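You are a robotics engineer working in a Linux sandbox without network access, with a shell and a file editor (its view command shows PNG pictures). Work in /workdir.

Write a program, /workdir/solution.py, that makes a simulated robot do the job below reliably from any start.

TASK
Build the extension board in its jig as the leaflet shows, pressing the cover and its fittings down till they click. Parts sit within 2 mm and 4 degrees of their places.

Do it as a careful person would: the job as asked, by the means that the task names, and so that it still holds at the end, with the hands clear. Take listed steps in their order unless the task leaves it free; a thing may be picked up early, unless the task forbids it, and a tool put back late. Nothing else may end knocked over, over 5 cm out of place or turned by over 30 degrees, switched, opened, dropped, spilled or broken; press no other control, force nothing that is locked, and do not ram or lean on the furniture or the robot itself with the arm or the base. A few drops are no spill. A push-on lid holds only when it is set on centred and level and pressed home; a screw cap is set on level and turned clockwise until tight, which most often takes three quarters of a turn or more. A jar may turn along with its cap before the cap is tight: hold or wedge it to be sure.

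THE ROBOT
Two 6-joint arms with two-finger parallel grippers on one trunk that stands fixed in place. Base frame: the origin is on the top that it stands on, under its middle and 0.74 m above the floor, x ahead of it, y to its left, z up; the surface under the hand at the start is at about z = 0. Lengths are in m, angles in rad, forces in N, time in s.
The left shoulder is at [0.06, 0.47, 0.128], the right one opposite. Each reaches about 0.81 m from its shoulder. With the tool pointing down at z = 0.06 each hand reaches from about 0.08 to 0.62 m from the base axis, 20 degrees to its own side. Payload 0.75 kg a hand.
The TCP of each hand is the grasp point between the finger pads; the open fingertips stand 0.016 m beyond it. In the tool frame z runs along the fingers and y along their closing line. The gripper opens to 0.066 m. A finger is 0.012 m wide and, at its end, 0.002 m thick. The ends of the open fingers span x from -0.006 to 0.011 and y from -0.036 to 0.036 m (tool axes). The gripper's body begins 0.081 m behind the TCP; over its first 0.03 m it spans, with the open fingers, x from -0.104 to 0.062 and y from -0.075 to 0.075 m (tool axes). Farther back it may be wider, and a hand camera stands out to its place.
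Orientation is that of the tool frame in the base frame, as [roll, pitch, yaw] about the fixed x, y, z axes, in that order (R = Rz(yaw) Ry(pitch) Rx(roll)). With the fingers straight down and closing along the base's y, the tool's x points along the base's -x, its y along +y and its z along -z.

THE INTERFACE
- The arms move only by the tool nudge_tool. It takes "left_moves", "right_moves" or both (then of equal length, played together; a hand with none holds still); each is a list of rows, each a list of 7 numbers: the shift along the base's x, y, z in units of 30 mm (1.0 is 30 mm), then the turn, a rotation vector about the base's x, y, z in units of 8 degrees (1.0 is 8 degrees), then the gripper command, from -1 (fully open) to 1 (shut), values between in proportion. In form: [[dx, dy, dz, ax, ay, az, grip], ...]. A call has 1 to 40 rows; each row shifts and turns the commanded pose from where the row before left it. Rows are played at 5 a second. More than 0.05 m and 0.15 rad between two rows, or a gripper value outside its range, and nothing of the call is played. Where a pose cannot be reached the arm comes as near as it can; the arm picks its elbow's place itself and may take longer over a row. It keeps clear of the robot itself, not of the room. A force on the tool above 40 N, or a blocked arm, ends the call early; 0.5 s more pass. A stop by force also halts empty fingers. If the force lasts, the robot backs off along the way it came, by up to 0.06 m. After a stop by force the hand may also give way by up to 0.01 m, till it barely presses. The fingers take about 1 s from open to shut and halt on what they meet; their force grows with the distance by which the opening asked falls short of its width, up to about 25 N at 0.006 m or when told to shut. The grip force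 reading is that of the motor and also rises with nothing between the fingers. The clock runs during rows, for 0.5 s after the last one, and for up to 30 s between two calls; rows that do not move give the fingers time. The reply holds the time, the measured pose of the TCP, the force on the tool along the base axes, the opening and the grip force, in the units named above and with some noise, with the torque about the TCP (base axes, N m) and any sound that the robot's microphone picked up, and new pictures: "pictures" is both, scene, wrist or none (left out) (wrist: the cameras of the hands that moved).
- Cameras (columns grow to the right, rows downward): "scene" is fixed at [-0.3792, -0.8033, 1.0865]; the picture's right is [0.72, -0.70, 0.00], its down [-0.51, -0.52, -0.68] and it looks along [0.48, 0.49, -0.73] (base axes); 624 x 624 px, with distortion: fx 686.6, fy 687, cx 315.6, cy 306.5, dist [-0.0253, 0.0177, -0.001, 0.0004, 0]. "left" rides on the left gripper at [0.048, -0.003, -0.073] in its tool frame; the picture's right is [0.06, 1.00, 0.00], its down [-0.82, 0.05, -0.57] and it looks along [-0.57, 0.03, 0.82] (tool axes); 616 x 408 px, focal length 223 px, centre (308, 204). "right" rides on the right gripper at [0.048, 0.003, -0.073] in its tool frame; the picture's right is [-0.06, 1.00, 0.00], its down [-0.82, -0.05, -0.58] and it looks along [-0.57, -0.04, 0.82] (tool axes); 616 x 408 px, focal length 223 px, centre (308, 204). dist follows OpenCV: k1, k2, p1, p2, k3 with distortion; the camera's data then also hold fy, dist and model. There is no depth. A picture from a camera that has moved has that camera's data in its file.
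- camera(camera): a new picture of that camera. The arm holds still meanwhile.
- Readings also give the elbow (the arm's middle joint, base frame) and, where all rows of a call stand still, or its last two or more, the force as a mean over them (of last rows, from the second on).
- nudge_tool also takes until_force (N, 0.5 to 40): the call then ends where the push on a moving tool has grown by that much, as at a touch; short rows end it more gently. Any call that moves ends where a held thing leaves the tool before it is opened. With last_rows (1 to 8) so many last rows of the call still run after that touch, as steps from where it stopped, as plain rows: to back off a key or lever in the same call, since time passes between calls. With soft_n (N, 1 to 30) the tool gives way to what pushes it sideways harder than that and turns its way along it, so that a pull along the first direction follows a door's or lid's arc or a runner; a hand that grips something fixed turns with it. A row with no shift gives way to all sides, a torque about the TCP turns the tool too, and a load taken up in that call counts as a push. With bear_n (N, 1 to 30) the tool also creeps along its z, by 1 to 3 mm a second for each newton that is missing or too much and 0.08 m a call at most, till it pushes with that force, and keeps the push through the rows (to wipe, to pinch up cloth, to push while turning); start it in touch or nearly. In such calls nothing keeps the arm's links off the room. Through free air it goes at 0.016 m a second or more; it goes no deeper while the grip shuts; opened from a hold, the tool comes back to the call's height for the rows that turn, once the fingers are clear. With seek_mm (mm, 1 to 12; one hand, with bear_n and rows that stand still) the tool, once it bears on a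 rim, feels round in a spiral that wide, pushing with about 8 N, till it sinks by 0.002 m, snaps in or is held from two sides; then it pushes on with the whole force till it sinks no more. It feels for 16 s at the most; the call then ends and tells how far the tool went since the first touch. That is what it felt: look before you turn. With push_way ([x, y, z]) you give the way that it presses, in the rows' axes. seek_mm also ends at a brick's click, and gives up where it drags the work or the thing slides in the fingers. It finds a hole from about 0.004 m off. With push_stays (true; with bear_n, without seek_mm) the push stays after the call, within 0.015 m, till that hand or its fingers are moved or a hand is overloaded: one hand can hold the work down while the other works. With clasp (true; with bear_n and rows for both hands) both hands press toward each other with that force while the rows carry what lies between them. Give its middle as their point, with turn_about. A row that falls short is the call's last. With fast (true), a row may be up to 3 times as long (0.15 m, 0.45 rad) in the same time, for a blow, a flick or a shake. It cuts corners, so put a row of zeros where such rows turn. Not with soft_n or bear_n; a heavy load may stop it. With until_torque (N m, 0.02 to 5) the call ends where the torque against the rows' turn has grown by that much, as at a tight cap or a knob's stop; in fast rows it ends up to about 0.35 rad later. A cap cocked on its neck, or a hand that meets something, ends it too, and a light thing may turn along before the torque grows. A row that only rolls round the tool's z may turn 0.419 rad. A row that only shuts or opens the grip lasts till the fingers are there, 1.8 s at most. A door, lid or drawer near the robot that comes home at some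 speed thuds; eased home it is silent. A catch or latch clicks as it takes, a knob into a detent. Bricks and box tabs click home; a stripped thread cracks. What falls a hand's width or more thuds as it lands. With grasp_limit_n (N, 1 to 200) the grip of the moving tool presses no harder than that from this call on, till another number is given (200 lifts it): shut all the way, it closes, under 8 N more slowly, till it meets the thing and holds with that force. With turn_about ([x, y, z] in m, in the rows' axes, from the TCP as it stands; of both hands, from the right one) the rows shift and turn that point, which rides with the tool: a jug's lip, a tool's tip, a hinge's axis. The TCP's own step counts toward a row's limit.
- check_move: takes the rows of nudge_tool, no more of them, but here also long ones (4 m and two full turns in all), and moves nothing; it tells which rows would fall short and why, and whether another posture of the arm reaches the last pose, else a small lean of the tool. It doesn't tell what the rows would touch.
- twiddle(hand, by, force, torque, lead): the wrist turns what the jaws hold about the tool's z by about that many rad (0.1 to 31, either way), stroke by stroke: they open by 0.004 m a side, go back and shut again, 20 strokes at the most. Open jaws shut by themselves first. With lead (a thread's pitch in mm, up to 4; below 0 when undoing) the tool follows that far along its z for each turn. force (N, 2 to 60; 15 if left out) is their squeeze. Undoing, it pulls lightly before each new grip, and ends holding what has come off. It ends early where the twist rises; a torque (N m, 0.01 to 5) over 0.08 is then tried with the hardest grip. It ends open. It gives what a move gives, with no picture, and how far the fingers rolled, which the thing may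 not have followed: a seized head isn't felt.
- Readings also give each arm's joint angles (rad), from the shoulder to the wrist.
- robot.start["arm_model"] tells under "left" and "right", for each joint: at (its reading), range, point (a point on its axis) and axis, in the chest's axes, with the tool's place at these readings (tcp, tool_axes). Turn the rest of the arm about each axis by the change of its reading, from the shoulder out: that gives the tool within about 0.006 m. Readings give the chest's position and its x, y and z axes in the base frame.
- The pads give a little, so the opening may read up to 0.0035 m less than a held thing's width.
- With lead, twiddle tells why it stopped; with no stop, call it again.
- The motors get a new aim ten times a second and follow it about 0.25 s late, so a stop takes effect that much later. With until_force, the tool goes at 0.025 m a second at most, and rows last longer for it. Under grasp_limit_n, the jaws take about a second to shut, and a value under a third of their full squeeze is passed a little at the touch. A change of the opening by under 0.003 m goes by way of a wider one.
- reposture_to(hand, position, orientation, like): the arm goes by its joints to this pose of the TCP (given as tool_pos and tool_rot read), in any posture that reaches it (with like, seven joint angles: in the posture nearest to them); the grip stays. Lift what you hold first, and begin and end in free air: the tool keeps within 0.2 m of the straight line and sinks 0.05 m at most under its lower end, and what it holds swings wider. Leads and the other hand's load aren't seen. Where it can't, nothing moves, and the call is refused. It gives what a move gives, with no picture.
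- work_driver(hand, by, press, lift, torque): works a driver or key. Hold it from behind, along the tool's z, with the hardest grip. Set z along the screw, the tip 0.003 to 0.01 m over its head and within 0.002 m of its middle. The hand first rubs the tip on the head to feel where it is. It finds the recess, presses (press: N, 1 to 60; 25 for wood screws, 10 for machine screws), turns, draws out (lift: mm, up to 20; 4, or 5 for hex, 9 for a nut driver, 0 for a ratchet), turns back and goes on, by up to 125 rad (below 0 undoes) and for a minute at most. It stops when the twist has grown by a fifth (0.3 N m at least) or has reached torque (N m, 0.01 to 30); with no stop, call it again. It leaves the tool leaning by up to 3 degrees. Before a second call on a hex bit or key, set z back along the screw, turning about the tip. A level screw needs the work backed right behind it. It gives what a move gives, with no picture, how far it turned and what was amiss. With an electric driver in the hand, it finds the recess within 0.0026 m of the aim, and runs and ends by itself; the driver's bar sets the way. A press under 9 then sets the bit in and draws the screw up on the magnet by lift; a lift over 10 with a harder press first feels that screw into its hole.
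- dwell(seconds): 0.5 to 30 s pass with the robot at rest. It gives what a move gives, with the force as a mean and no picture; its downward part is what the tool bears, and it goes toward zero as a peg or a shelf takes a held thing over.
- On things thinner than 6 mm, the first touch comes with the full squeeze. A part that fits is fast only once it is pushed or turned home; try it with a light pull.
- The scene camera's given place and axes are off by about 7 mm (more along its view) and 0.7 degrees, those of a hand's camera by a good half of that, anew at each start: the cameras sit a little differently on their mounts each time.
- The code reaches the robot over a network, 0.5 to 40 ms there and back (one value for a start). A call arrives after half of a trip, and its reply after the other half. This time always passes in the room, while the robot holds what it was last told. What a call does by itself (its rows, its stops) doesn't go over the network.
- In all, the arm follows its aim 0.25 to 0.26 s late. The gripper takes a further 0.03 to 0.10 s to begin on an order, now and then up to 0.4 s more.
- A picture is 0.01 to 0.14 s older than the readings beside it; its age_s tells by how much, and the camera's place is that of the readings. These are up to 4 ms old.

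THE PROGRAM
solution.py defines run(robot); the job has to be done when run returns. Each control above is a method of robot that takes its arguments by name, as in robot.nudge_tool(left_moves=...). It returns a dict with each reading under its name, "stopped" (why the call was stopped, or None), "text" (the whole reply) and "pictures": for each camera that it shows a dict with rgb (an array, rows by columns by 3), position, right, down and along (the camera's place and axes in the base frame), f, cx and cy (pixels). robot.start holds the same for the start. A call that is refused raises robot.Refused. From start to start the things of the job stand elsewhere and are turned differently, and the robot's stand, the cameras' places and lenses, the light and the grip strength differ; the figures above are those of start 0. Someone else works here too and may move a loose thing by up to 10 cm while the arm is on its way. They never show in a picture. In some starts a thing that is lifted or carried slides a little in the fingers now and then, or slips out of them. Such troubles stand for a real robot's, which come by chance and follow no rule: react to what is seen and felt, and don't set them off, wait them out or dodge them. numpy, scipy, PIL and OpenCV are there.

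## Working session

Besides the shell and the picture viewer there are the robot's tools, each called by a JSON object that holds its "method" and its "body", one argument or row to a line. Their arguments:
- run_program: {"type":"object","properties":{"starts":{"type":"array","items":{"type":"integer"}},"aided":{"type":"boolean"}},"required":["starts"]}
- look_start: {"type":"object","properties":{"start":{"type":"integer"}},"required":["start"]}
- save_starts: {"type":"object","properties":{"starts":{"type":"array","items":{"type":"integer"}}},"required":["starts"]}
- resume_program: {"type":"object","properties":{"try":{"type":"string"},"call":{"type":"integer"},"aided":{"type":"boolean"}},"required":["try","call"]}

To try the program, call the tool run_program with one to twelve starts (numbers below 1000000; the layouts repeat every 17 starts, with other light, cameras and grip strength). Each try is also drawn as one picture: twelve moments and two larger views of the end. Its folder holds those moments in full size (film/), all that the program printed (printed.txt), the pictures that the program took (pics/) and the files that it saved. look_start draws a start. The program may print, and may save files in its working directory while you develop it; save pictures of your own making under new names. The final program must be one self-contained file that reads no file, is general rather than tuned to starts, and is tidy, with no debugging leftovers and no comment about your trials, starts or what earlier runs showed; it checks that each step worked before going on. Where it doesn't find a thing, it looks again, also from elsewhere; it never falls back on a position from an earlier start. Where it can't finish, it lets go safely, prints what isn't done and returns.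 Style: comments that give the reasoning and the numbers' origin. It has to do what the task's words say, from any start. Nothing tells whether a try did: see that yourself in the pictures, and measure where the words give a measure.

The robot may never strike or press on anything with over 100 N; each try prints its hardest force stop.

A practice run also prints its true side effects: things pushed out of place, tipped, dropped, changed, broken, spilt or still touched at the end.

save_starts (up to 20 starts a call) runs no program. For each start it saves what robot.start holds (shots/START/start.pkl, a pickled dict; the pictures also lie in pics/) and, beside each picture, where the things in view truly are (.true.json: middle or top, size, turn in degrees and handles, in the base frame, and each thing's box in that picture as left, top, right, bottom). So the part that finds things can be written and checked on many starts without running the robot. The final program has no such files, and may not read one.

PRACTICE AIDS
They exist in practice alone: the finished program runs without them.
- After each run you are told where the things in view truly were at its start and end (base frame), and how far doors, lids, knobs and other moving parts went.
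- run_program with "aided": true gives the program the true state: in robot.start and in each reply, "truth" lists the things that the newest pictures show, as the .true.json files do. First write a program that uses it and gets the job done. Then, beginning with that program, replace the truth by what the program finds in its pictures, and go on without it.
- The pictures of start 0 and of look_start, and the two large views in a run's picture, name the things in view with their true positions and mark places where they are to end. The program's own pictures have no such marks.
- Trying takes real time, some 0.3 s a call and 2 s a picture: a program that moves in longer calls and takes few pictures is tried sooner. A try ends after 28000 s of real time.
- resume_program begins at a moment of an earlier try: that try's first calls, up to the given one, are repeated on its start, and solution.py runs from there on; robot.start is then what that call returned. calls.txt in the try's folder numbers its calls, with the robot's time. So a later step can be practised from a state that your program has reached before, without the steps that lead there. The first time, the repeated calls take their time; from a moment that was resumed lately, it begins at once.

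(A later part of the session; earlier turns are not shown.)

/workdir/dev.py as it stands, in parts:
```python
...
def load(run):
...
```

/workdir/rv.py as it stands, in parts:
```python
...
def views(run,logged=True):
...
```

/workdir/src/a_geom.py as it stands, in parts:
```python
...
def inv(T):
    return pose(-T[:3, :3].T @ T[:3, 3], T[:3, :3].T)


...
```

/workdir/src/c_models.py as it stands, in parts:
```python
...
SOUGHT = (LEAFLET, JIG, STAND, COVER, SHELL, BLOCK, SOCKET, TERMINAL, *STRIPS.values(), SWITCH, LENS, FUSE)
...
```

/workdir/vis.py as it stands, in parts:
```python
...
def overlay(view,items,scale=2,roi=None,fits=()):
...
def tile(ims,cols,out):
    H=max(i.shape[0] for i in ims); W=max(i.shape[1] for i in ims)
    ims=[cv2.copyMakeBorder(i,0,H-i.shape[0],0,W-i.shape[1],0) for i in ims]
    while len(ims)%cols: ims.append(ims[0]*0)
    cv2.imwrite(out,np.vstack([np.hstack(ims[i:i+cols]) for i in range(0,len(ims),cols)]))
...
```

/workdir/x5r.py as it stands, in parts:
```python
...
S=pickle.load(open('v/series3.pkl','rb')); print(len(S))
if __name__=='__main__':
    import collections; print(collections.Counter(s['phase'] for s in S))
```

```bash
cd /workdir; grep -vE " (check|reject|new) " runs/017_start17/trace.txt | cut -c1-200 | sed -n '1,95p'
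```

```text
12 lost green strip 0.01 1.00 [326.6 -353.3 5.0] None
13 reg 0.58 290 [0.8 -1.1 -3.2 -0.5 -0.3 0.1]
16 reg 0.62 106 [-1.4 -3.0 0.8 0.1 -0.1 -0.1]
17 reg 0.00 0 [0.0 0.0 0.0 0.0 0.0 0.0]
20 reg 0.00 0 [0.0 0.0 0.0 0.0 0.0 0.0]
21 reg 0.00 0 [0.0 0.0 0.0 0.0 0.0 0.0]
22 reg 0.00 0 [0.0 0.0 0.0 0.0 0.0 0.0]
23 reg 0.74 196 [-2.0 0.9 0.7 0.1 0.1 0.1]
23 lost black strip -0.16 1.00 [219.7 -403.3 0.0] None
25 reg 0.62 359 [0.1 -1.8 -1.9 -0.3 0.2 -0.0]
27 reg 0.00 0 [0.0 0.0 0.0 0.0 0.0 0.0]
29 reg 0.62 302 [0.7 -0.1 -0.8 0.2 0.0 0.0]
31 reg 0.57 267 [0.5 -2.0 -1.8 -0.2 -0.3 0.1]
31 == shell 155.10
31 plan shell left 0.81 66 [283.7 280.0 0.0] [-4.0 0.0 -18.5 0.0 0.0 0.0]
33 plan shell left 0.81 66 [282.9 281.1 0.0] [-4.0 0.0 -18.5 0.0 0.0 0.0]
35 home [-0.7 0.4 0.5] 0.36
40 grasp 57.30 [0.5 1.3 0.3 -0.1 -0.0 0.2] -0.29
40 hand 0.46 0.46 450 [0.4 0.2 0.2 -0.2 0.1 0.3] [2.0 0.2 0.2 -0.6 0.4 0.3] 57.30
41 hand 0.44 0.45 450 [0.3 0.0 0.0 -0.1 -0.0 0.0] [1.1 0.0 -0.0 -0.2 0.1 0.0] 57.30
42 hand 0.47 0.47 450 [-0.3 0.0 -0.0 0.1 -0.1 -0.0] [-0.9 -0.0 0.2 -0.2 -0.1 -0.0] 57.30
42 reg 0.81 225 [-0.5 2.4 -0.9 0.2 0.1 0.0]
43 home [1.3 -0.5 0.3] 0.17
44 hand 0.47 0.47 450 [-0.2 -0.2 0.1 -0.1 0.0 0.0] [-0.7 -0.3 0.3 -0.4 0.0 0.0] 57.30
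44 reg 0.75 298 [-0.4 0.6 -0.5 0.6 0.1 0.0]
45 home [0.4 -0.2 1.4] 0.18
46 home [-0.0 0.4 -0.9] 0.09
46 over [0.3 0.0 10.9 0.2 0.0 0.0]
50 in [1.6 0.7 0.8 0.3 -0.6 0.0] ()
53 reg 0.65 450 [-0.1 0.9 0.2 -0.3 0.0 0.0]
53 board 0.62 450 [0.2 0.0 0.2 0.0 0.0 0.0]
53 seat shell 0.61 0.61 [-0.2 0.0 0.1 0.1 -0.0 0.0] False
53 == red strip 205.40
53 plan red strip right 0.21 20 [290.2 -360.7 5.0] [50.0 0.0 -30.0 -0.0 -0.0 -180.0]
55 plan red strip right 0.21 20 [290.7 -361.9 5.0] [50.0 0.0 -30.0 -0.0 -0.0 -180.0]
57 home [-0.8 -0.1 -0.6] 0.24
60 grasp 7.00 [0.7 -0.2 1.3 0.1 -0.0 0.2] 1.78
60 hand 0.24 0.25 405 [0.5 0.1 0.2 -0.2 -0.2 -0.1] [1.3 -0.0 1.7 -1.0 -1.0 -0.1] 7.00
61 hand 0.24 0.24 413 [-0.0 0.3 -0.4 0.2 0.2 -0.1] [-4.9 0.4 -10.4 0.1 1.6 -0.1] 7.00
62 hand 0.40 0.36 425 [-0.4 0.7 0.1 -0.0 -0.1 -0.1] [-0.6 0.7 1.3 0.4 -3.8 0.0] 7.00
62 reg 0.59 450 [0.9 1.9 -1.3 -0.2 -0.3 -0.1]
62 board 0.56 450 [0.1 0.0 0.5 0.1 -0.0 -0.0]
63 home [0.1 0.8 0.8] 0.25
64 hand 0.35 0.40 406 [-0.5 -0.5 -0.3 0.0 0.4 0.0] [-2.1 -0.3 -5.8 0.2 3.7 0.1] 7.00
64 reg 0.56 450 [-0.6 0.3 -0.9 0.0 -0.1 -0.1]
64 board 0.49 450 [0.4 0.0 0.6 0.2 -0.1 0.0]
65 home [-0.6 -0.3 0.1] 0.24
66 home [0.4 0.2 -0.7] 0.13
67 home [0.3 -0.1 0.1] 0.11
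67 over [-0.1 -0.3 9.9 0.1 -0.1 -0.1]
71 in [-0.9 -0.1 1.4 0.2 0.0 -0.1] ()
74 reg 0.51 450 [-0.4 -0.1 -0.6 0.3 -0.2 -0.0]
74 board 0.49 450 [0.5 0.0 0.2 0.1 0.0 0.0]
74 seat red strip 0.45 0.42 [-0.2 0.0 0.1 0.7 -0.1 0.0] False
74 == green strip 212.50
74 plan green strip right 0.21 20 [321.7 -360.1 5.0] [4.0 0.0 -30.0 -0.0 -0.0 -180.0]
75 plan green strip right 0.21 20 [321.3 -358.7 5.0] [4.0 0.0 -30.0 -0.0 -0.0 -180.0]
77 home [-1.2 0.5 -5.1] 75.19
78 home [-3.4 1.5 -6.3] 75.09
79 home [-2.7 1.8 -6.1] 75.08
80 home [-3.0 2.1 -4.2] 75.31
81 home [0.0 3.2 -4.3] 75.31
82 home [-4.7 3.1 -6.6] 75.72
83 home [-4.6 3.1 -6.4] 75.72
87 EV setback green strip descend the fingers do not get down beside the green strip                           
88 == green strip 212.50
88 plan green strip right 0.21 20 [321.7 -358.8 5.0] [-4.0 0.0 -30.0 0.0 0.0 0.0]
89 plan green strip right 0.21 20 [322.1 -358.3 5.0] [-4.0 0.0 -30.0 0.0 0.0 0.0]
90 plan green strip right 0.21 20 [322.4 -358.3 5.0] [-4.0 0.0 -30.0 0.0 0.0 0.0]
91 plan green strip right 0.21 20 [322.5 -358.5 5.0] [4.0 0.0 -30.0 -0.0 -0.0 -180.0]
94 home [1.8 -1.3 -1.5] 73.86
95 home [3.5 -2.9 -0.5] 72.77
96 home [3.7 -2.9 0.3] 71.97
97 home [3.3 -2.9 0.1] 70.88
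98 home [3.6 -1.6 -0.1] 70.08
99 home [4.2 -2.3 -0.1] 69.57
100 home [3.8 -2.0 -0.4] 68.48
102 EV setback green strip descend the fingers do not get down beside the green strip                                          
103 reg 0.00 0 [0.0 0.0 0.0 0.0 0.0 0.0]
103 == green strip 212.50
103 plan green strip right 0.21 20 [323.0 -358.6 5.0] [4.0 0.0 -30.0 -0.0 -0.0 -180.0]
104 plan green strip right 0.21 20 [321.2 -357.2 5.0] [4.0 0.0 -30.0 -0.0 -0.0 -180.0]
105 plan green strip right 0.21 20 [321.2 -357.0 5.0] [4.0 0.0 -30.0 -0.0 -0.0 -180.0]
106 plan green strip right 0.21 20 [321.6 -357.1 5.0] [4.0 0.0 -30.0 -0.0 -0.0 -180.0]
109 home [2.4 0.1 0.9] 66.02
110 home [5.1 -1.5 0.2] 65.10
111 home [3.3 -1.8 0.1] 64.01
112 home [3.6 -2.3 0.0] 63.49
113 home [3.8 -1.8 0.1] 62.64
114 home [3.4 -2.0 0.0] 62.00
115 home [3.4 -1.5 0.1] 61.03
119 grasp 16.60 [0.2 1.5 0.3 -0.1 0.2 60.9] -1.17
119 EV setback green strip descend the green strip is not between the fingers                                                           
121 reg 0.00 0 [0.0 0.0 0.0 0.0 0.0 0.0]
121 lost red strip 0.28 0.67 [213.6 -404.8 0.0] (0.17 343 28.80)
```

```bash
cd /workdir && for s in 17 18 19 20; do echo "--- $s"; grep -A12 -E "EV crash" runs/017_start$s/trace.txt | cut -c1-160 | tail -8;  grep -E "EV|==" runs/017_start$s/trace.txt | cut -c1-220; done
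```

```text
--- 17
31 == shell 155.10
53 == red strip 205.40
74 == green strip 212.50
87 EV setback green strip descend the fingers do not get down beside the green strip                           
88 == green strip 212.50
102 EV setback green strip descend the fingers do not get down beside the green strip                                          
103 == green strip 212.50
119 EV setback green strip descend the green strip is not between the fingers                                                           
121 == green strip 212.50
135 EV setback green strip descend the fingers do not get down beside the green strip                                                                           
136 == green strip 212.50
151 EV setback green strip descend the green strip is not between the fingers                                                                                           
153 == green strip 212.50
168 EV setback green strip descend the green strip is not between the fingers                                                                                                            
--- 18
    self.park(self.active)
    ~~~~~~~~~^^^^^^^^^^^^^
  File "solution.py", line 1554, in park
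    self.travel(arm, pose((290, 480 * arm.side, 200), DOWN))
    ~~~~~~~~~~~^^^^^^^^^^^^^^^^^^^^^^^^^^^^^^^^^^^^^^^^^^^^^
  File "solution.py", line 1550, in travel
    arm.follow(plan_way(arm, arm.within_reach(goal), self.room.obstacles(skip), points), picture)
    ~~~~~~~~~~^^^^^^^^^^^^^^^^^^^^^^^^^^^^^^^^^^^^^^^^^^^^^^^^^^^^^^^^^^^^^^^^^^^^^^^^^^^^^^^^^^^
16 == shell 71.00
40 == red strip 120.50
61 == green strip 127.60
71 EV setback green strip descend the fingers do not get down beside the green strip                        
72 == green strip 127.60
86 EV setback green strip descend the fingers do not get down beside the green strip                                       
87 == green strip 127.60
102 EV setback green strip descend the green strip is not between the fingers                                                       
104 == green strip 127.60
119 EV setback green strip descend the green strip is not between the fingers                                                                        
121 == green strip 127.60
136 EV setback green strip descend the green strip is not between the fingers                                                                                         
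138 == green strip 127.60
159 EV setback green strip descend the green strip is not between the fingers                                                                                                                
163 EV crash Traceback (most recent call last):
--- 19
25 == shell 113.70
36 EV setback shell lift the left arm was stopped in row 6 (left hand): the held thing left the tool; the commanded pose is now the measured one                      
38 == shell 154.00
59 == red strip 201.90
78 EV blocked red strip
90 EV blocked red strip
97 EV blocked red strip
109 EV blocked red strip
122 EV blocked red strip
133 EV blocked red strip
134 EV setback red strip insert the red strip does not go in                                                                    
136 == red strip 208.20
138 EV setback red strip hover there is no room to take the red strip               
139 == red strip 366.10
145 EV setback red strip hover there is no room to take the red strip                                                                          
146 == red strip 403.60
147 EV setback red strip hover the red strip is not where it was                                                                            
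148 == red strip 403.60
152 EV setback red strip hover there is no room to take the red strip                                                                               
153 == red strip 446.40
174 EV setback red strip descend the fingers do not get down beside the red strip                                                                                                
--- 20
26 == shell 99.00
50 EV blocked shell
65 EV blocked shell
82 == red strip 245.10
84 EV setback red strip hover the red strip is not where it was                 
85 == red strip 251.60
87 EV setback red strip hover the red strip is not where it was                    
88 == red strip 251.60
92 EV setback red strip hover the red strip is not where it was                         
93 == red strip 251.60
95 EV setback red strip hover the red strip is not where it was                            
96 == red strip 251.60
98 EV setback red strip hover the red strip is not where it was                               
99 == red strip 251.60
101 EV setback red strip hover the red strip is not where it was                                  
```

```bash
cd /workdir && awk '$1>=25 && $1<=80' runs/017_start19/trace.txt | grep -vE " (reject) " | grep -vE "check (socket|leaflet|cover|switch|fuse|pilot|small|strip|terminal|green|black)" | cut -c1-170
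```

```text
25 check jig 0.78 0.44 [297.0 19.9 0.0] (0.51 369 13.00)
25 == shell 113.70
25 plan shell left 0.80 66 [223.7 297.6 0.0] [-4.0 0.0 -18.5 0.0 0.0 0.0]
27 check shell 0.92 0.65 [222.7 293.5 0.0] (0.54 450 14.72)
27 plan shell left 0.80 66 [223.0 291.9 0.0] [-4.0 0.0 -18.5 0.0 0.0 0.0]
28 check shell 0.91 0.59 [222.7 292.1 0.0] (0.43 450 15.74)
29 home [0.7 0.7 0.4] 0.22
34 grasp 57.20 [1.5 0.6 0.5 0.0 0.2 -0.1] -0.17
34 hand 0.34 0.34 450 [0.4 0.1 -0.0 -0.2 -0.2 -0.1] [1.4 0.0 0.1 -0.6 -0.0 -0.1] 57.20
36 EV setback shell lift the left arm was stopped in row 6 (left hand): the held thing left the tool; the commanded pose is now the measured one                      
38 reg 0.00 0 [0.0 0.0 0.0 0.0 0.0 0.0]
38 new shell 0.60 0.54 [190.6 207.1 0.0] (0.39 450 6.00)
38 == shell 154.00
38 plan shell left 0.82 66 [207.7 203.8 0.0] [-4.0 0.0 -18.5 0.0 0.0 0.0]
39 reg 0.36 450 [1.6 -1.4 -0.2 -0.8 0.2 -0.2]
39 check shell 0.72 0.60 [208.4 202.3 0.0] (0.44 450 7.71)
39 new shell 0.40 1.00 [225.3 292.1 0.0] (0.59 450 2.97)
39 plan shell left 1.05 66 [207.0 203.9 0.0] [-4.0 0.0 -18.5 0.0 0.0 0.0]
40 reg 0.38 424 [1.1 -2.2 0.8 -0.2 0.2 -0.2]
40 check shell 0.84 0.56 [207.7 200.4 0.0] (0.34 450 9.02)
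40 check shell 0.37 1.00 [224.3 291.3 0.0] (0.48 450 5.03)
41 home [0.7 -0.3 0.2] 0.14
46 grasp 57.20 [-0.8 -0.6 0.5 0.1 0.2 0.1] -0.28
46 hand 0.33 0.34 450 [-0.1 -0.3 -0.5 0.5 0.3 0.5] [-1.2 -0.3 -0.5 1.2 0.3 0.5] 57.20
47 hand 0.27 0.28 450 [0.1 0.1 0.1 0.2 -0.1 -0.0] [3.4 0.1 0.1 0.8 0.1 -0.0] 57.20
48 hand 0.24 0.25 450 [0.0 0.1 -0.1 0.1 0.2 0.2] [0.4 0.1 -0.0 0.7 0.3 0.2] 57.20
48 reg 0.58 230 [-0.6 -1.5 -1.5 -0.1 -0.4 0.0]
49 home [1.5 -0.3 1.4] 0.22
50 home [0.5 0.3 0.2] 0.27
51 hand 0.26 0.26 450 [-0.1 0.2 -0.1 0.1 0.2 0.3] [2.1 0.3 -0.0 0.5 0.3 0.2] 57.20
51 reg 0.66 276 [0.4 -1.0 -0.4 -0.1 -0.2 -0.0]
52 home [-0.0 0.1 0.0] 0.14
52 over [0.1 0.0 10.0 -0.2 -0.2 0.0]
56 in [1.8 1.4 1.7 0.1 -0.8 0.1] ()
59 reg 0.27 450 [0.4 1.2 0.7 -1.0 0.2 -0.4]
59 seat shell 0.32 0.32 [-0.1 1.8 1.6 -2.8 -2.1 -0.3] False
59 == red strip 201.90
59 plan red strip right 0.31 20 [370.3 -497.5 0.0] [42.0 0.0 -30.0 0.0 0.0 0.0]
61 check red strip 0.62 1.00 [372.5 -494.9 0.0] (0.38 323 22.94)
61 plan red strip right 0.31 20 [370.8 -493.7 0.0] [42.0 0.0 -30.0 0.0 0.0 0.0]
62 check red strip 0.57 1.00 [369.2 -492.7 0.0] (0.36 378 29.92)
63 home [-0.1 -0.1 0.5] 0.22
66 grasp 6.80 [0.5 2.1 1.5 -0.2 0.1 -0.2] -2.63
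66 hand 0.31 0.36 413 [0.0 -0.4 -0.4 0.0 0.4 -0.2] [-0.1 -0.4 -0.0 0.1 1.1 -0.2] 6.80
67 hand 0.30 0.35 414 [-0.0 0.1 -0.1 0.1 0.2 0.2] [-0.1 -0.0 0.6 0.4 0.7 0.1] 6.80
68 hand 0.29 0.31 414 [0.0 0.3 0.0 0.0 -0.2 0.1] [3.1 0.5 1.1 0.6 -5.6 0.4] 6.80
68 reg 0.28 450 [-2.8 -3.2 0.6 -1.6 0.4 0.6]
69 home [-3.3 0.9 1.4] 0.19
70 home [-0.8 -0.3 1.6] 0.18
71 hand 0.31 0.33 450 [0.5 -0.5 0.1 0.2 -0.1 -0.1] [1.9 -0.5 -0.6 0.6 -2.7 -0.0] 6.80
71 reg 0.27 450 [-2.8 -3.5 0.4 -0.5 0.3 0.4]
72 home [-0.2 -0.4 -1.1] 0.11
73 home [-0.0 -0.4 -0.9] 0.13
74 home [1.6 -0.6 -1.2] 0.06
75 home [-0.1 0.3 -1.3] 0.09
76 home [-0.2 -0.4 -1.1] 0.10
76 over [-0.4 0.2 11.1 0.0 0.2 0.1]
77 in [-1.0 0.1 10.4 0.2 0.6 0.0] ()
78 EV blocked red strip
80 home [-0.1 0.3 1.2] 0.14
```

```bash
cd /workdir && awk '$1>=26 && $1<=88' runs/017_start20/trace.txt | grep -vE "(check|reject) (socket|leaflet|cover|switch|fuse|pilot|small|terminal)" | cut -c1-170
```

```text
26 reg 0.44 325 [-0.8 1.0 -0.3 0.1 0.1 0.0]
26 lost red strip 0.13 1.00 [132.1 -243.4 0.0] None
26 new red strip 0.34 1.00 [127.6 -242.7 0.0] (0.21 336 3.92)
26 new black strip 0.42 1.00 [127.9 -242.4 0.0] (0.35 278 5.92)
26 == shell 99.00
26 plan shell left 0.78 66 [338.8 348.4 0.0] [-4.0 0.0 -18.5 0.0 0.0 0.0]
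28 check shell 0.90 0.62 [338.4 348.7 0.0] (0.62 450 18.86)
28 reject red strip 0.26 0.83 [406.4 268.2 0.0] (0.07 235 1.06)
28 plan shell left 0.78 66 [338.7 348.5 -0.0] [-4.0 0.0 -18.5 0.0 0.0 0.0]
29 check shell 0.89 0.60 [338.0 348.1 0.0] (0.51 450 20.23)
29 reject red strip 0.41 0.79 [403.8 270.9 0.0] (0.06 188 0.83)
29 reject red strip 0.26 1.00 [419.1 183.3 0.0] (0.06 228 0.84)
29 reject black strip 0.27 0.79 [397.0 293.1 0.0] (0.11 214 1.65)
30 home [0.8 -0.5 1.0] 0.08
35 grasp 57.00 [0.4 -0.0 1.2 -0.0 -0.1 0.3] -0.39
35 hand 0.39 0.39 450 [0.3 0.1 -0.1 -0.3 0.0 0.2] [1.1 0.1 -0.1 -0.7 0.2 0.3] 57.00
36 hand 0.39 0.39 450 [0.0 0.0 -0.1 -0.0 -0.1 -0.0] [0.2 -0.0 -0.1 -0.1 -0.1 -0.0] 57.00
37 hand 0.42 0.42 450 [0.2 -0.0 0.2 -0.2 0.2 0.1] [0.8 -0.1 0.2 -0.3 0.2 0.0] 57.00
37 reg 0.70 214 [-0.1 0.5 -0.4 0.1 -0.1 -0.0]
38 home [1.5 -0.1 -0.7] 0.20
39 home [-1.6 -0.2 0.9] 0.09
40 home [0.4 0.4 1.3] 0.19
41 hand 0.42 0.42 450 [-0.1 -0.1 0.0 -0.1 0.0 -0.0] [-0.1 -0.1 0.1 -0.3 -0.0 -0.0] 57.00
41 reg 0.66 285 [0.0 -0.0 -0.4 -0.0 -0.1 -0.1]
42 home [0.0 0.6 -1.0] 0.18
43 home [0.7 -0.2 3.0] 0.05
44 home [-1.0 -1.1 0.9] 0.15
45 home [-0.2 -0.9 0.4] 0.15
46 home [0.2 0.5 0.5] 0.05
47 home [0.6 0.2 3.3] 0.11
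48 home [0.5 -1.1 -0.5] 0.18
48 over [-1.1 -0.6 10.5 0.0 -0.1 -0.2]
49 in [0.1 0.3 9.1 0.3 -0.6 -0.2] ()
50 EV blocked shell
52 home [-0.8 0.4 -2.9] 0.31
53 home [0.7 0.7 -2.0] 0.13
54 hand 0.42 0.42 450 [-0.0 -0.0 0.0 -0.1 0.2 0.0] [-0.1 -0.0 0.1 -0.3 0.2 0.0] 57.00
54 reg 0.68 266 [0.1 -0.0 -0.1 -0.1 -0.1 -0.1]
55 home [-0.2 0.7 -0.1] 0.17
56 home [-0.1 -0.6 2.5] 0.14
57 home [2.1 -0.8 2.7] 0.18
58 home [0.5 -1.5 2.0] 0.24
59 home [-1.8 -0.4 1.4] 0.16
60 home [0.8 0.6 -0.8] 0.05
61 home [-1.2 0.1 -1.5] 0.07
61 over [0.1 1.2 11.5 0.0 -0.1 -0.0]
64 in [0.8 1.9 6.5 0.3 -0.6 -0.1] ()
65 EV blocked shell
67 home [-0.6 1.1 -2.9] 0.30
68 home [0.4 0.6 -1.7] 0.16
69 hand 0.42 0.42 450 [-0.2 -0.0 0.0 -0.1 0.6 0.0] [0.2 -0.0 0.0 -0.1 0.7 0.0] 57.00
69 reg 0.67 266 [0.1 -0.1 -0.1 0.0 -0.0 -0.0]
70 home [0.3 -0.4 0.9] 0.31
71 home [0.1 -0.8 0.2] 0.34
72 home [-0.6 0.4 -2.0] 0.20
73 home [-0.0 -0.1 0.1] 0.20
73 over [-0.1 0.8 9.9 0.0 0.1 0.2]
79 in [1.6 0.5 0.4 0.2 -0.6 -0.0] ()
82 reg 0.56 450 [0.3 0.2 -0.1 -0.3 -0.1 0.0]
82 board 0.54 450 [0.3 0.0 -0.1 -0.0 0.0 -0.0]
82 seat shell 0.53 0.54 [1.2 -0.0 -0.1 -0.0 0.3 0.0] False
82 == red strip 245.10
82 plan red strip right 0.36 20 [126.7 -244.6 0.0] [50.0 0.0 -30.0 -0.0 -0.0 -180.0]
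84 reg 0.43 450 [3.0 -0.4 -3.1 -0.3 -0.2 0.2]
84 board 0.37 160 [0.6 0.0 0.2 0.3 0.0 -0.0]
84 lost red strip 0.30 0.62 [121.3 -242.7 0.0] (0.09 263 5.33)
84 check black strip 0.74 0.58 [126.4 -246.3 0.0] (0.34 256 11.37)
84 EV setback red strip hover the red strip is not where it was                 
85 reg 0.48 450 [0.5 0.2 -0.4 -0.2 0.2 0.0]
85 board 0.44 193 [0.8 -0.0 0.3 0.5 -0.0 -0.1]
85 check black strip 0.73 0.62 [126.5 -245.2 0.0] None
85 == red strip 251.60
86 reg 0.36 304 [-0.5 -1.2 -0.5 -0.2 0.0 -0.0]
86 board 0.11 72 [0.0 -0.3 0.2 -0.0 0.0 0.0]
86 check strip stand 0.57 0.38 [327.0 -279.1 0.0] (0.50 277 52.57)
86 new red strip 0.35 1.00 [124.8 -245.1 0.0] (0.17 339 3.08)
86 check green strip 0.32 0.62 [357.2 -276.9 5.0] (0.39 105 14.86)
86 check black strip 0.22 1.00 [124.2 -244.3 0.0] (0.38 235 17.21)
86 plan red strip right 0.35 20 [125.4 -243.8 0.0] [50.0 0.0 -30.0 -0.0 -0.0 -180.0]
87 reg 0.00 0 [0.0 0.0 0.0 0.0 0.0 0.0]
87 check strip stand 0.66 0.25 [325.7 -283.0 0.0] None
87 lost red strip 0.36 0.62 [125.1 -245.8 0.0] (0.09 258 4.48)
87 check black strip 0.44 0.34 [126.4 -244.5 0.0] None
87 EV setback red strip hover the red strip is not where it was                    
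88 reg 0.00 0 [0.0 0.0 0.0 0.0 0.0 0.0]
88 check strip stand 0.58 0.33 [324.9 -283.0 0.0] (0.45 450 62.11)
88 check green strip 0.35 0.46 [358.8 -280.1 5.0] (0.35 146 19.04)
88 check black strip 0.44 0.34 [125.3 -244.3 0.0] None
88 == red strip 251.60
```

```bash
cd /workdir && cat > w1.py <<'EOF'
"""w1.py RUN calls... : logged pictures with the believed poses drawn in."""
import sys; from rv import *
NAMES={k.name:k for k in SOUGHT}
def show(run,calls,out='v/a.png',cols=2,scale=1.3,draw=True):
    L=dev.load(run); ims=[]
    for v in views(run):
        if v.i in calls:
            note=L[min(v.i+1,len(L)-1)][3]
            items=[(NAMES[n].mesh,inv(v.camera)@T) for n,T,s in note[2] if n!='leaflet'] if draw else []
            im=overlay(v,items,scale); cv2.putText(im,str(v.i),(3,18),0,.6,(0,255,255),2); ims.append(im)
    tile(ims,cols,out)
if __name__=='__main__':
    a=sys.argv[2:]; show(sys.argv[1],[int(x) for x in a if x.isdigit()],draw='raw' not in a,cols=3 if 'small' in a else 2,scale=.85 if 'small' in a else 1.3)
EOF
export OMP_NUM_THREADS=1 OPENBLAS_NUM_THREADS=1; python w1.py 017_start19 28 34 38 39 40 59
```

```text
(no output)
```

View /workdir/v/a.png

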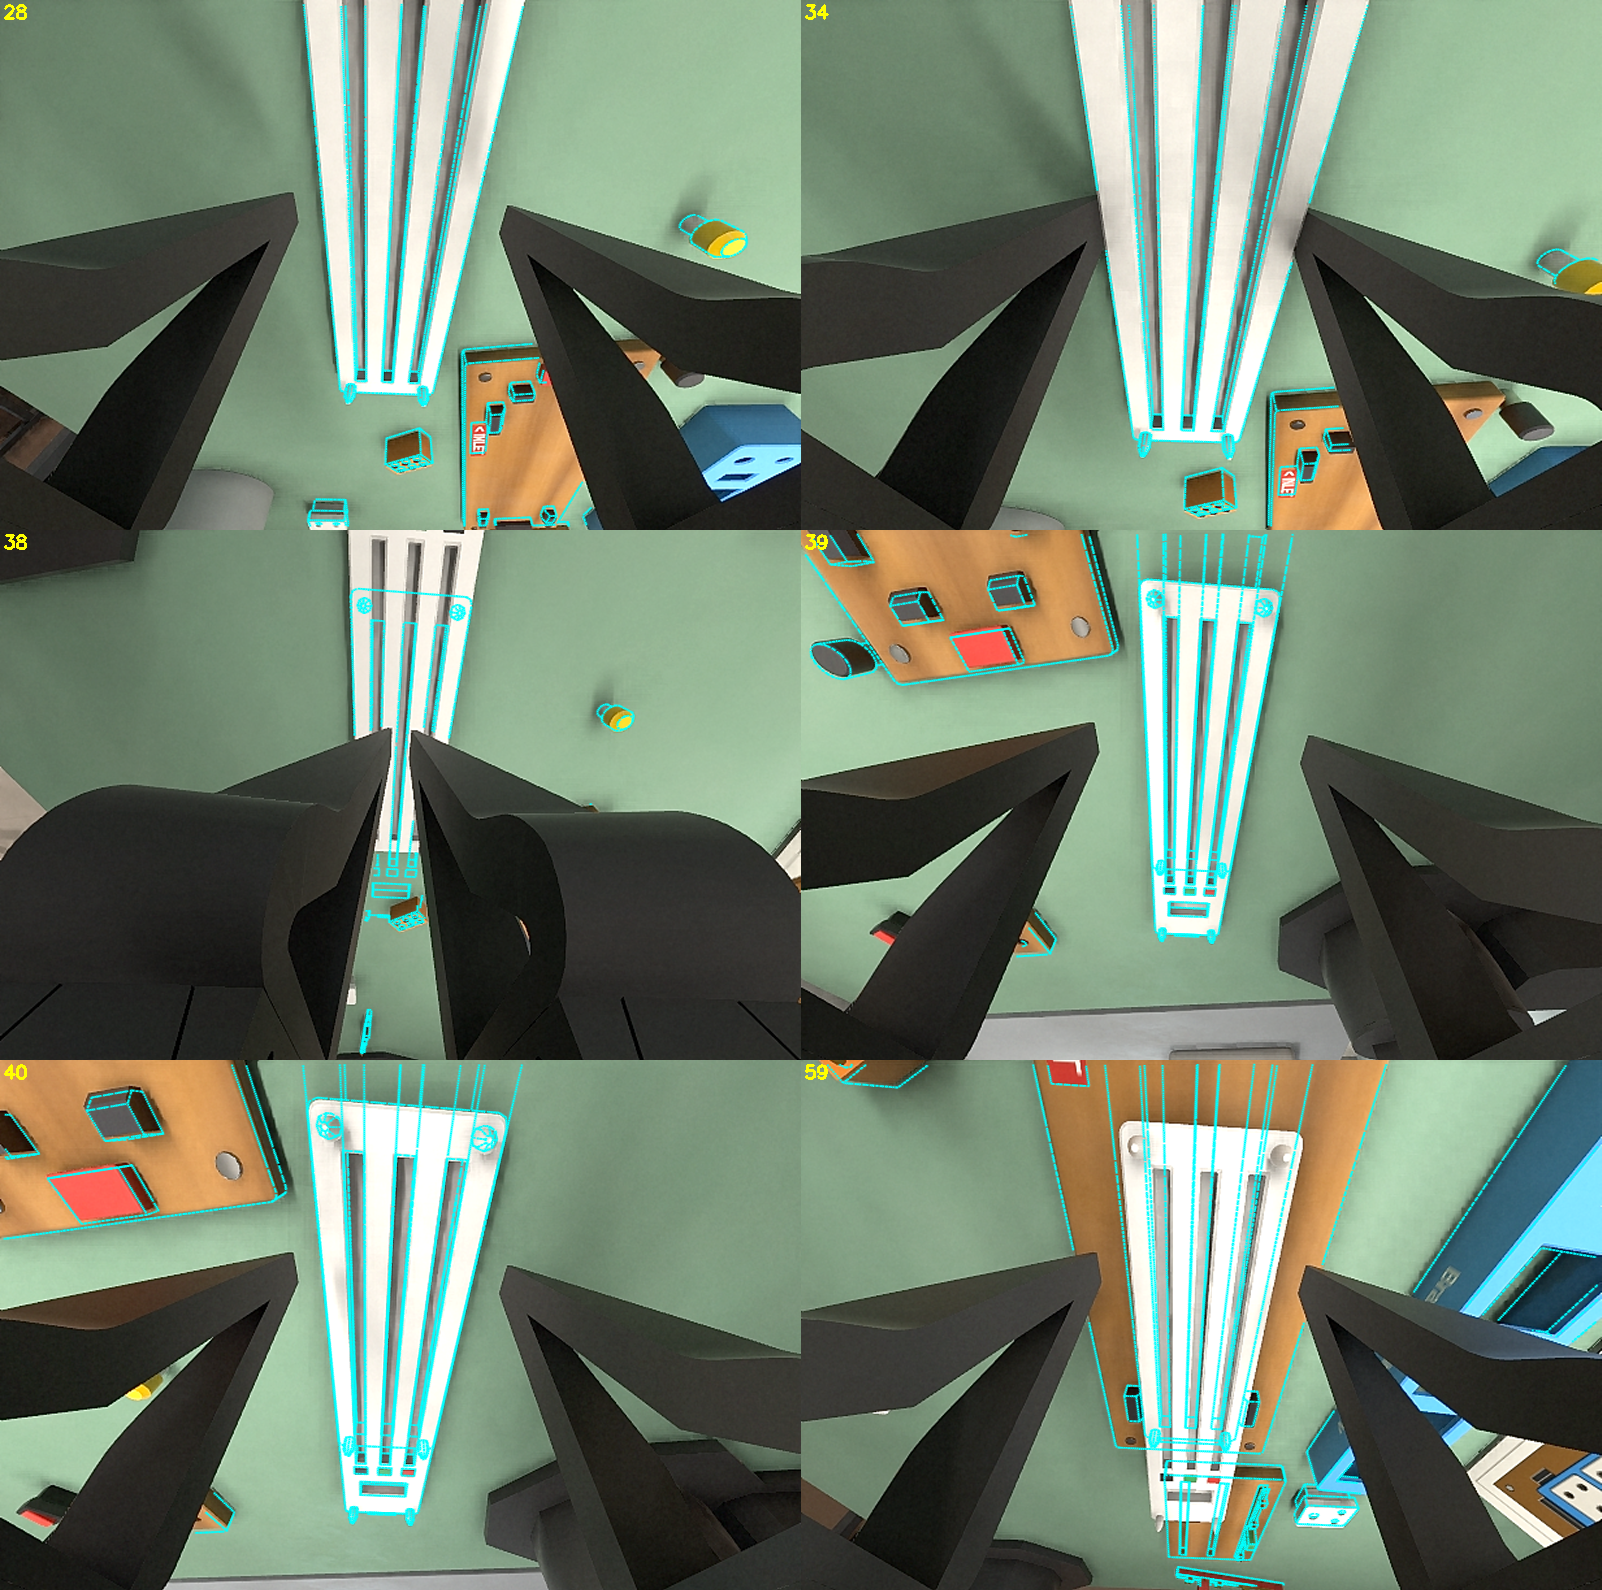

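```bash
cd /workdir && export OMP_NUM_THREADS=1 OPENBLAS_NUM_THREADS=1; grep -E "(red|black|green) strip" runs/017_start20/trace.txt | awk '$1<27' | cut -c1-120; python w1.py 017_start20 2 10 13 86 87 88 raw
```

```text
2 new red strip 0.26 1.00 [325.6 -273.3 5.0] (0.25 210 3.58)
2 reject black strip 0.32 0.80 [165.7 -457.5 0.0] (0.02 200 0.29)
2 reject black strip 0.28 0.83 [153.9 -384.6 0.0] (0.06 305 1.04)
10 lost red strip 0.22 1.00 [324.6 -274.7 5.0] (0.20 368 7.45)
10 new green strip 0.43 1.00 [355.8 -275.5 5.0] (0.37 296 6.40)
12 check green strip -0.17 1.00 [363.2 -279.4 5.0] None
14 new red strip 0.31 1.00 [121.0 -240.0 0.0] (0.21 276 3.56)
20 check red strip 0.22 0.33 [121.9 -243.2 0.0] (0.19 149 5.91)
22 check green strip 0.37 0.47 [358.5 -280.9 5.0] (0.42 117 10.91)
25 check green strip 0.52 0.91 [357.9 -280.1 5.0] None
26 lost red strip 0.13 1.00 [132.1 -243.4 0.0] None
26 new red strip 0.34 1.00 [127.6 -242.7 0.0] (0.21 336 3.92)
26 new black strip 0.42 1.00 [127.9 -242.4 0.0] (0.35 278 5.92)
```

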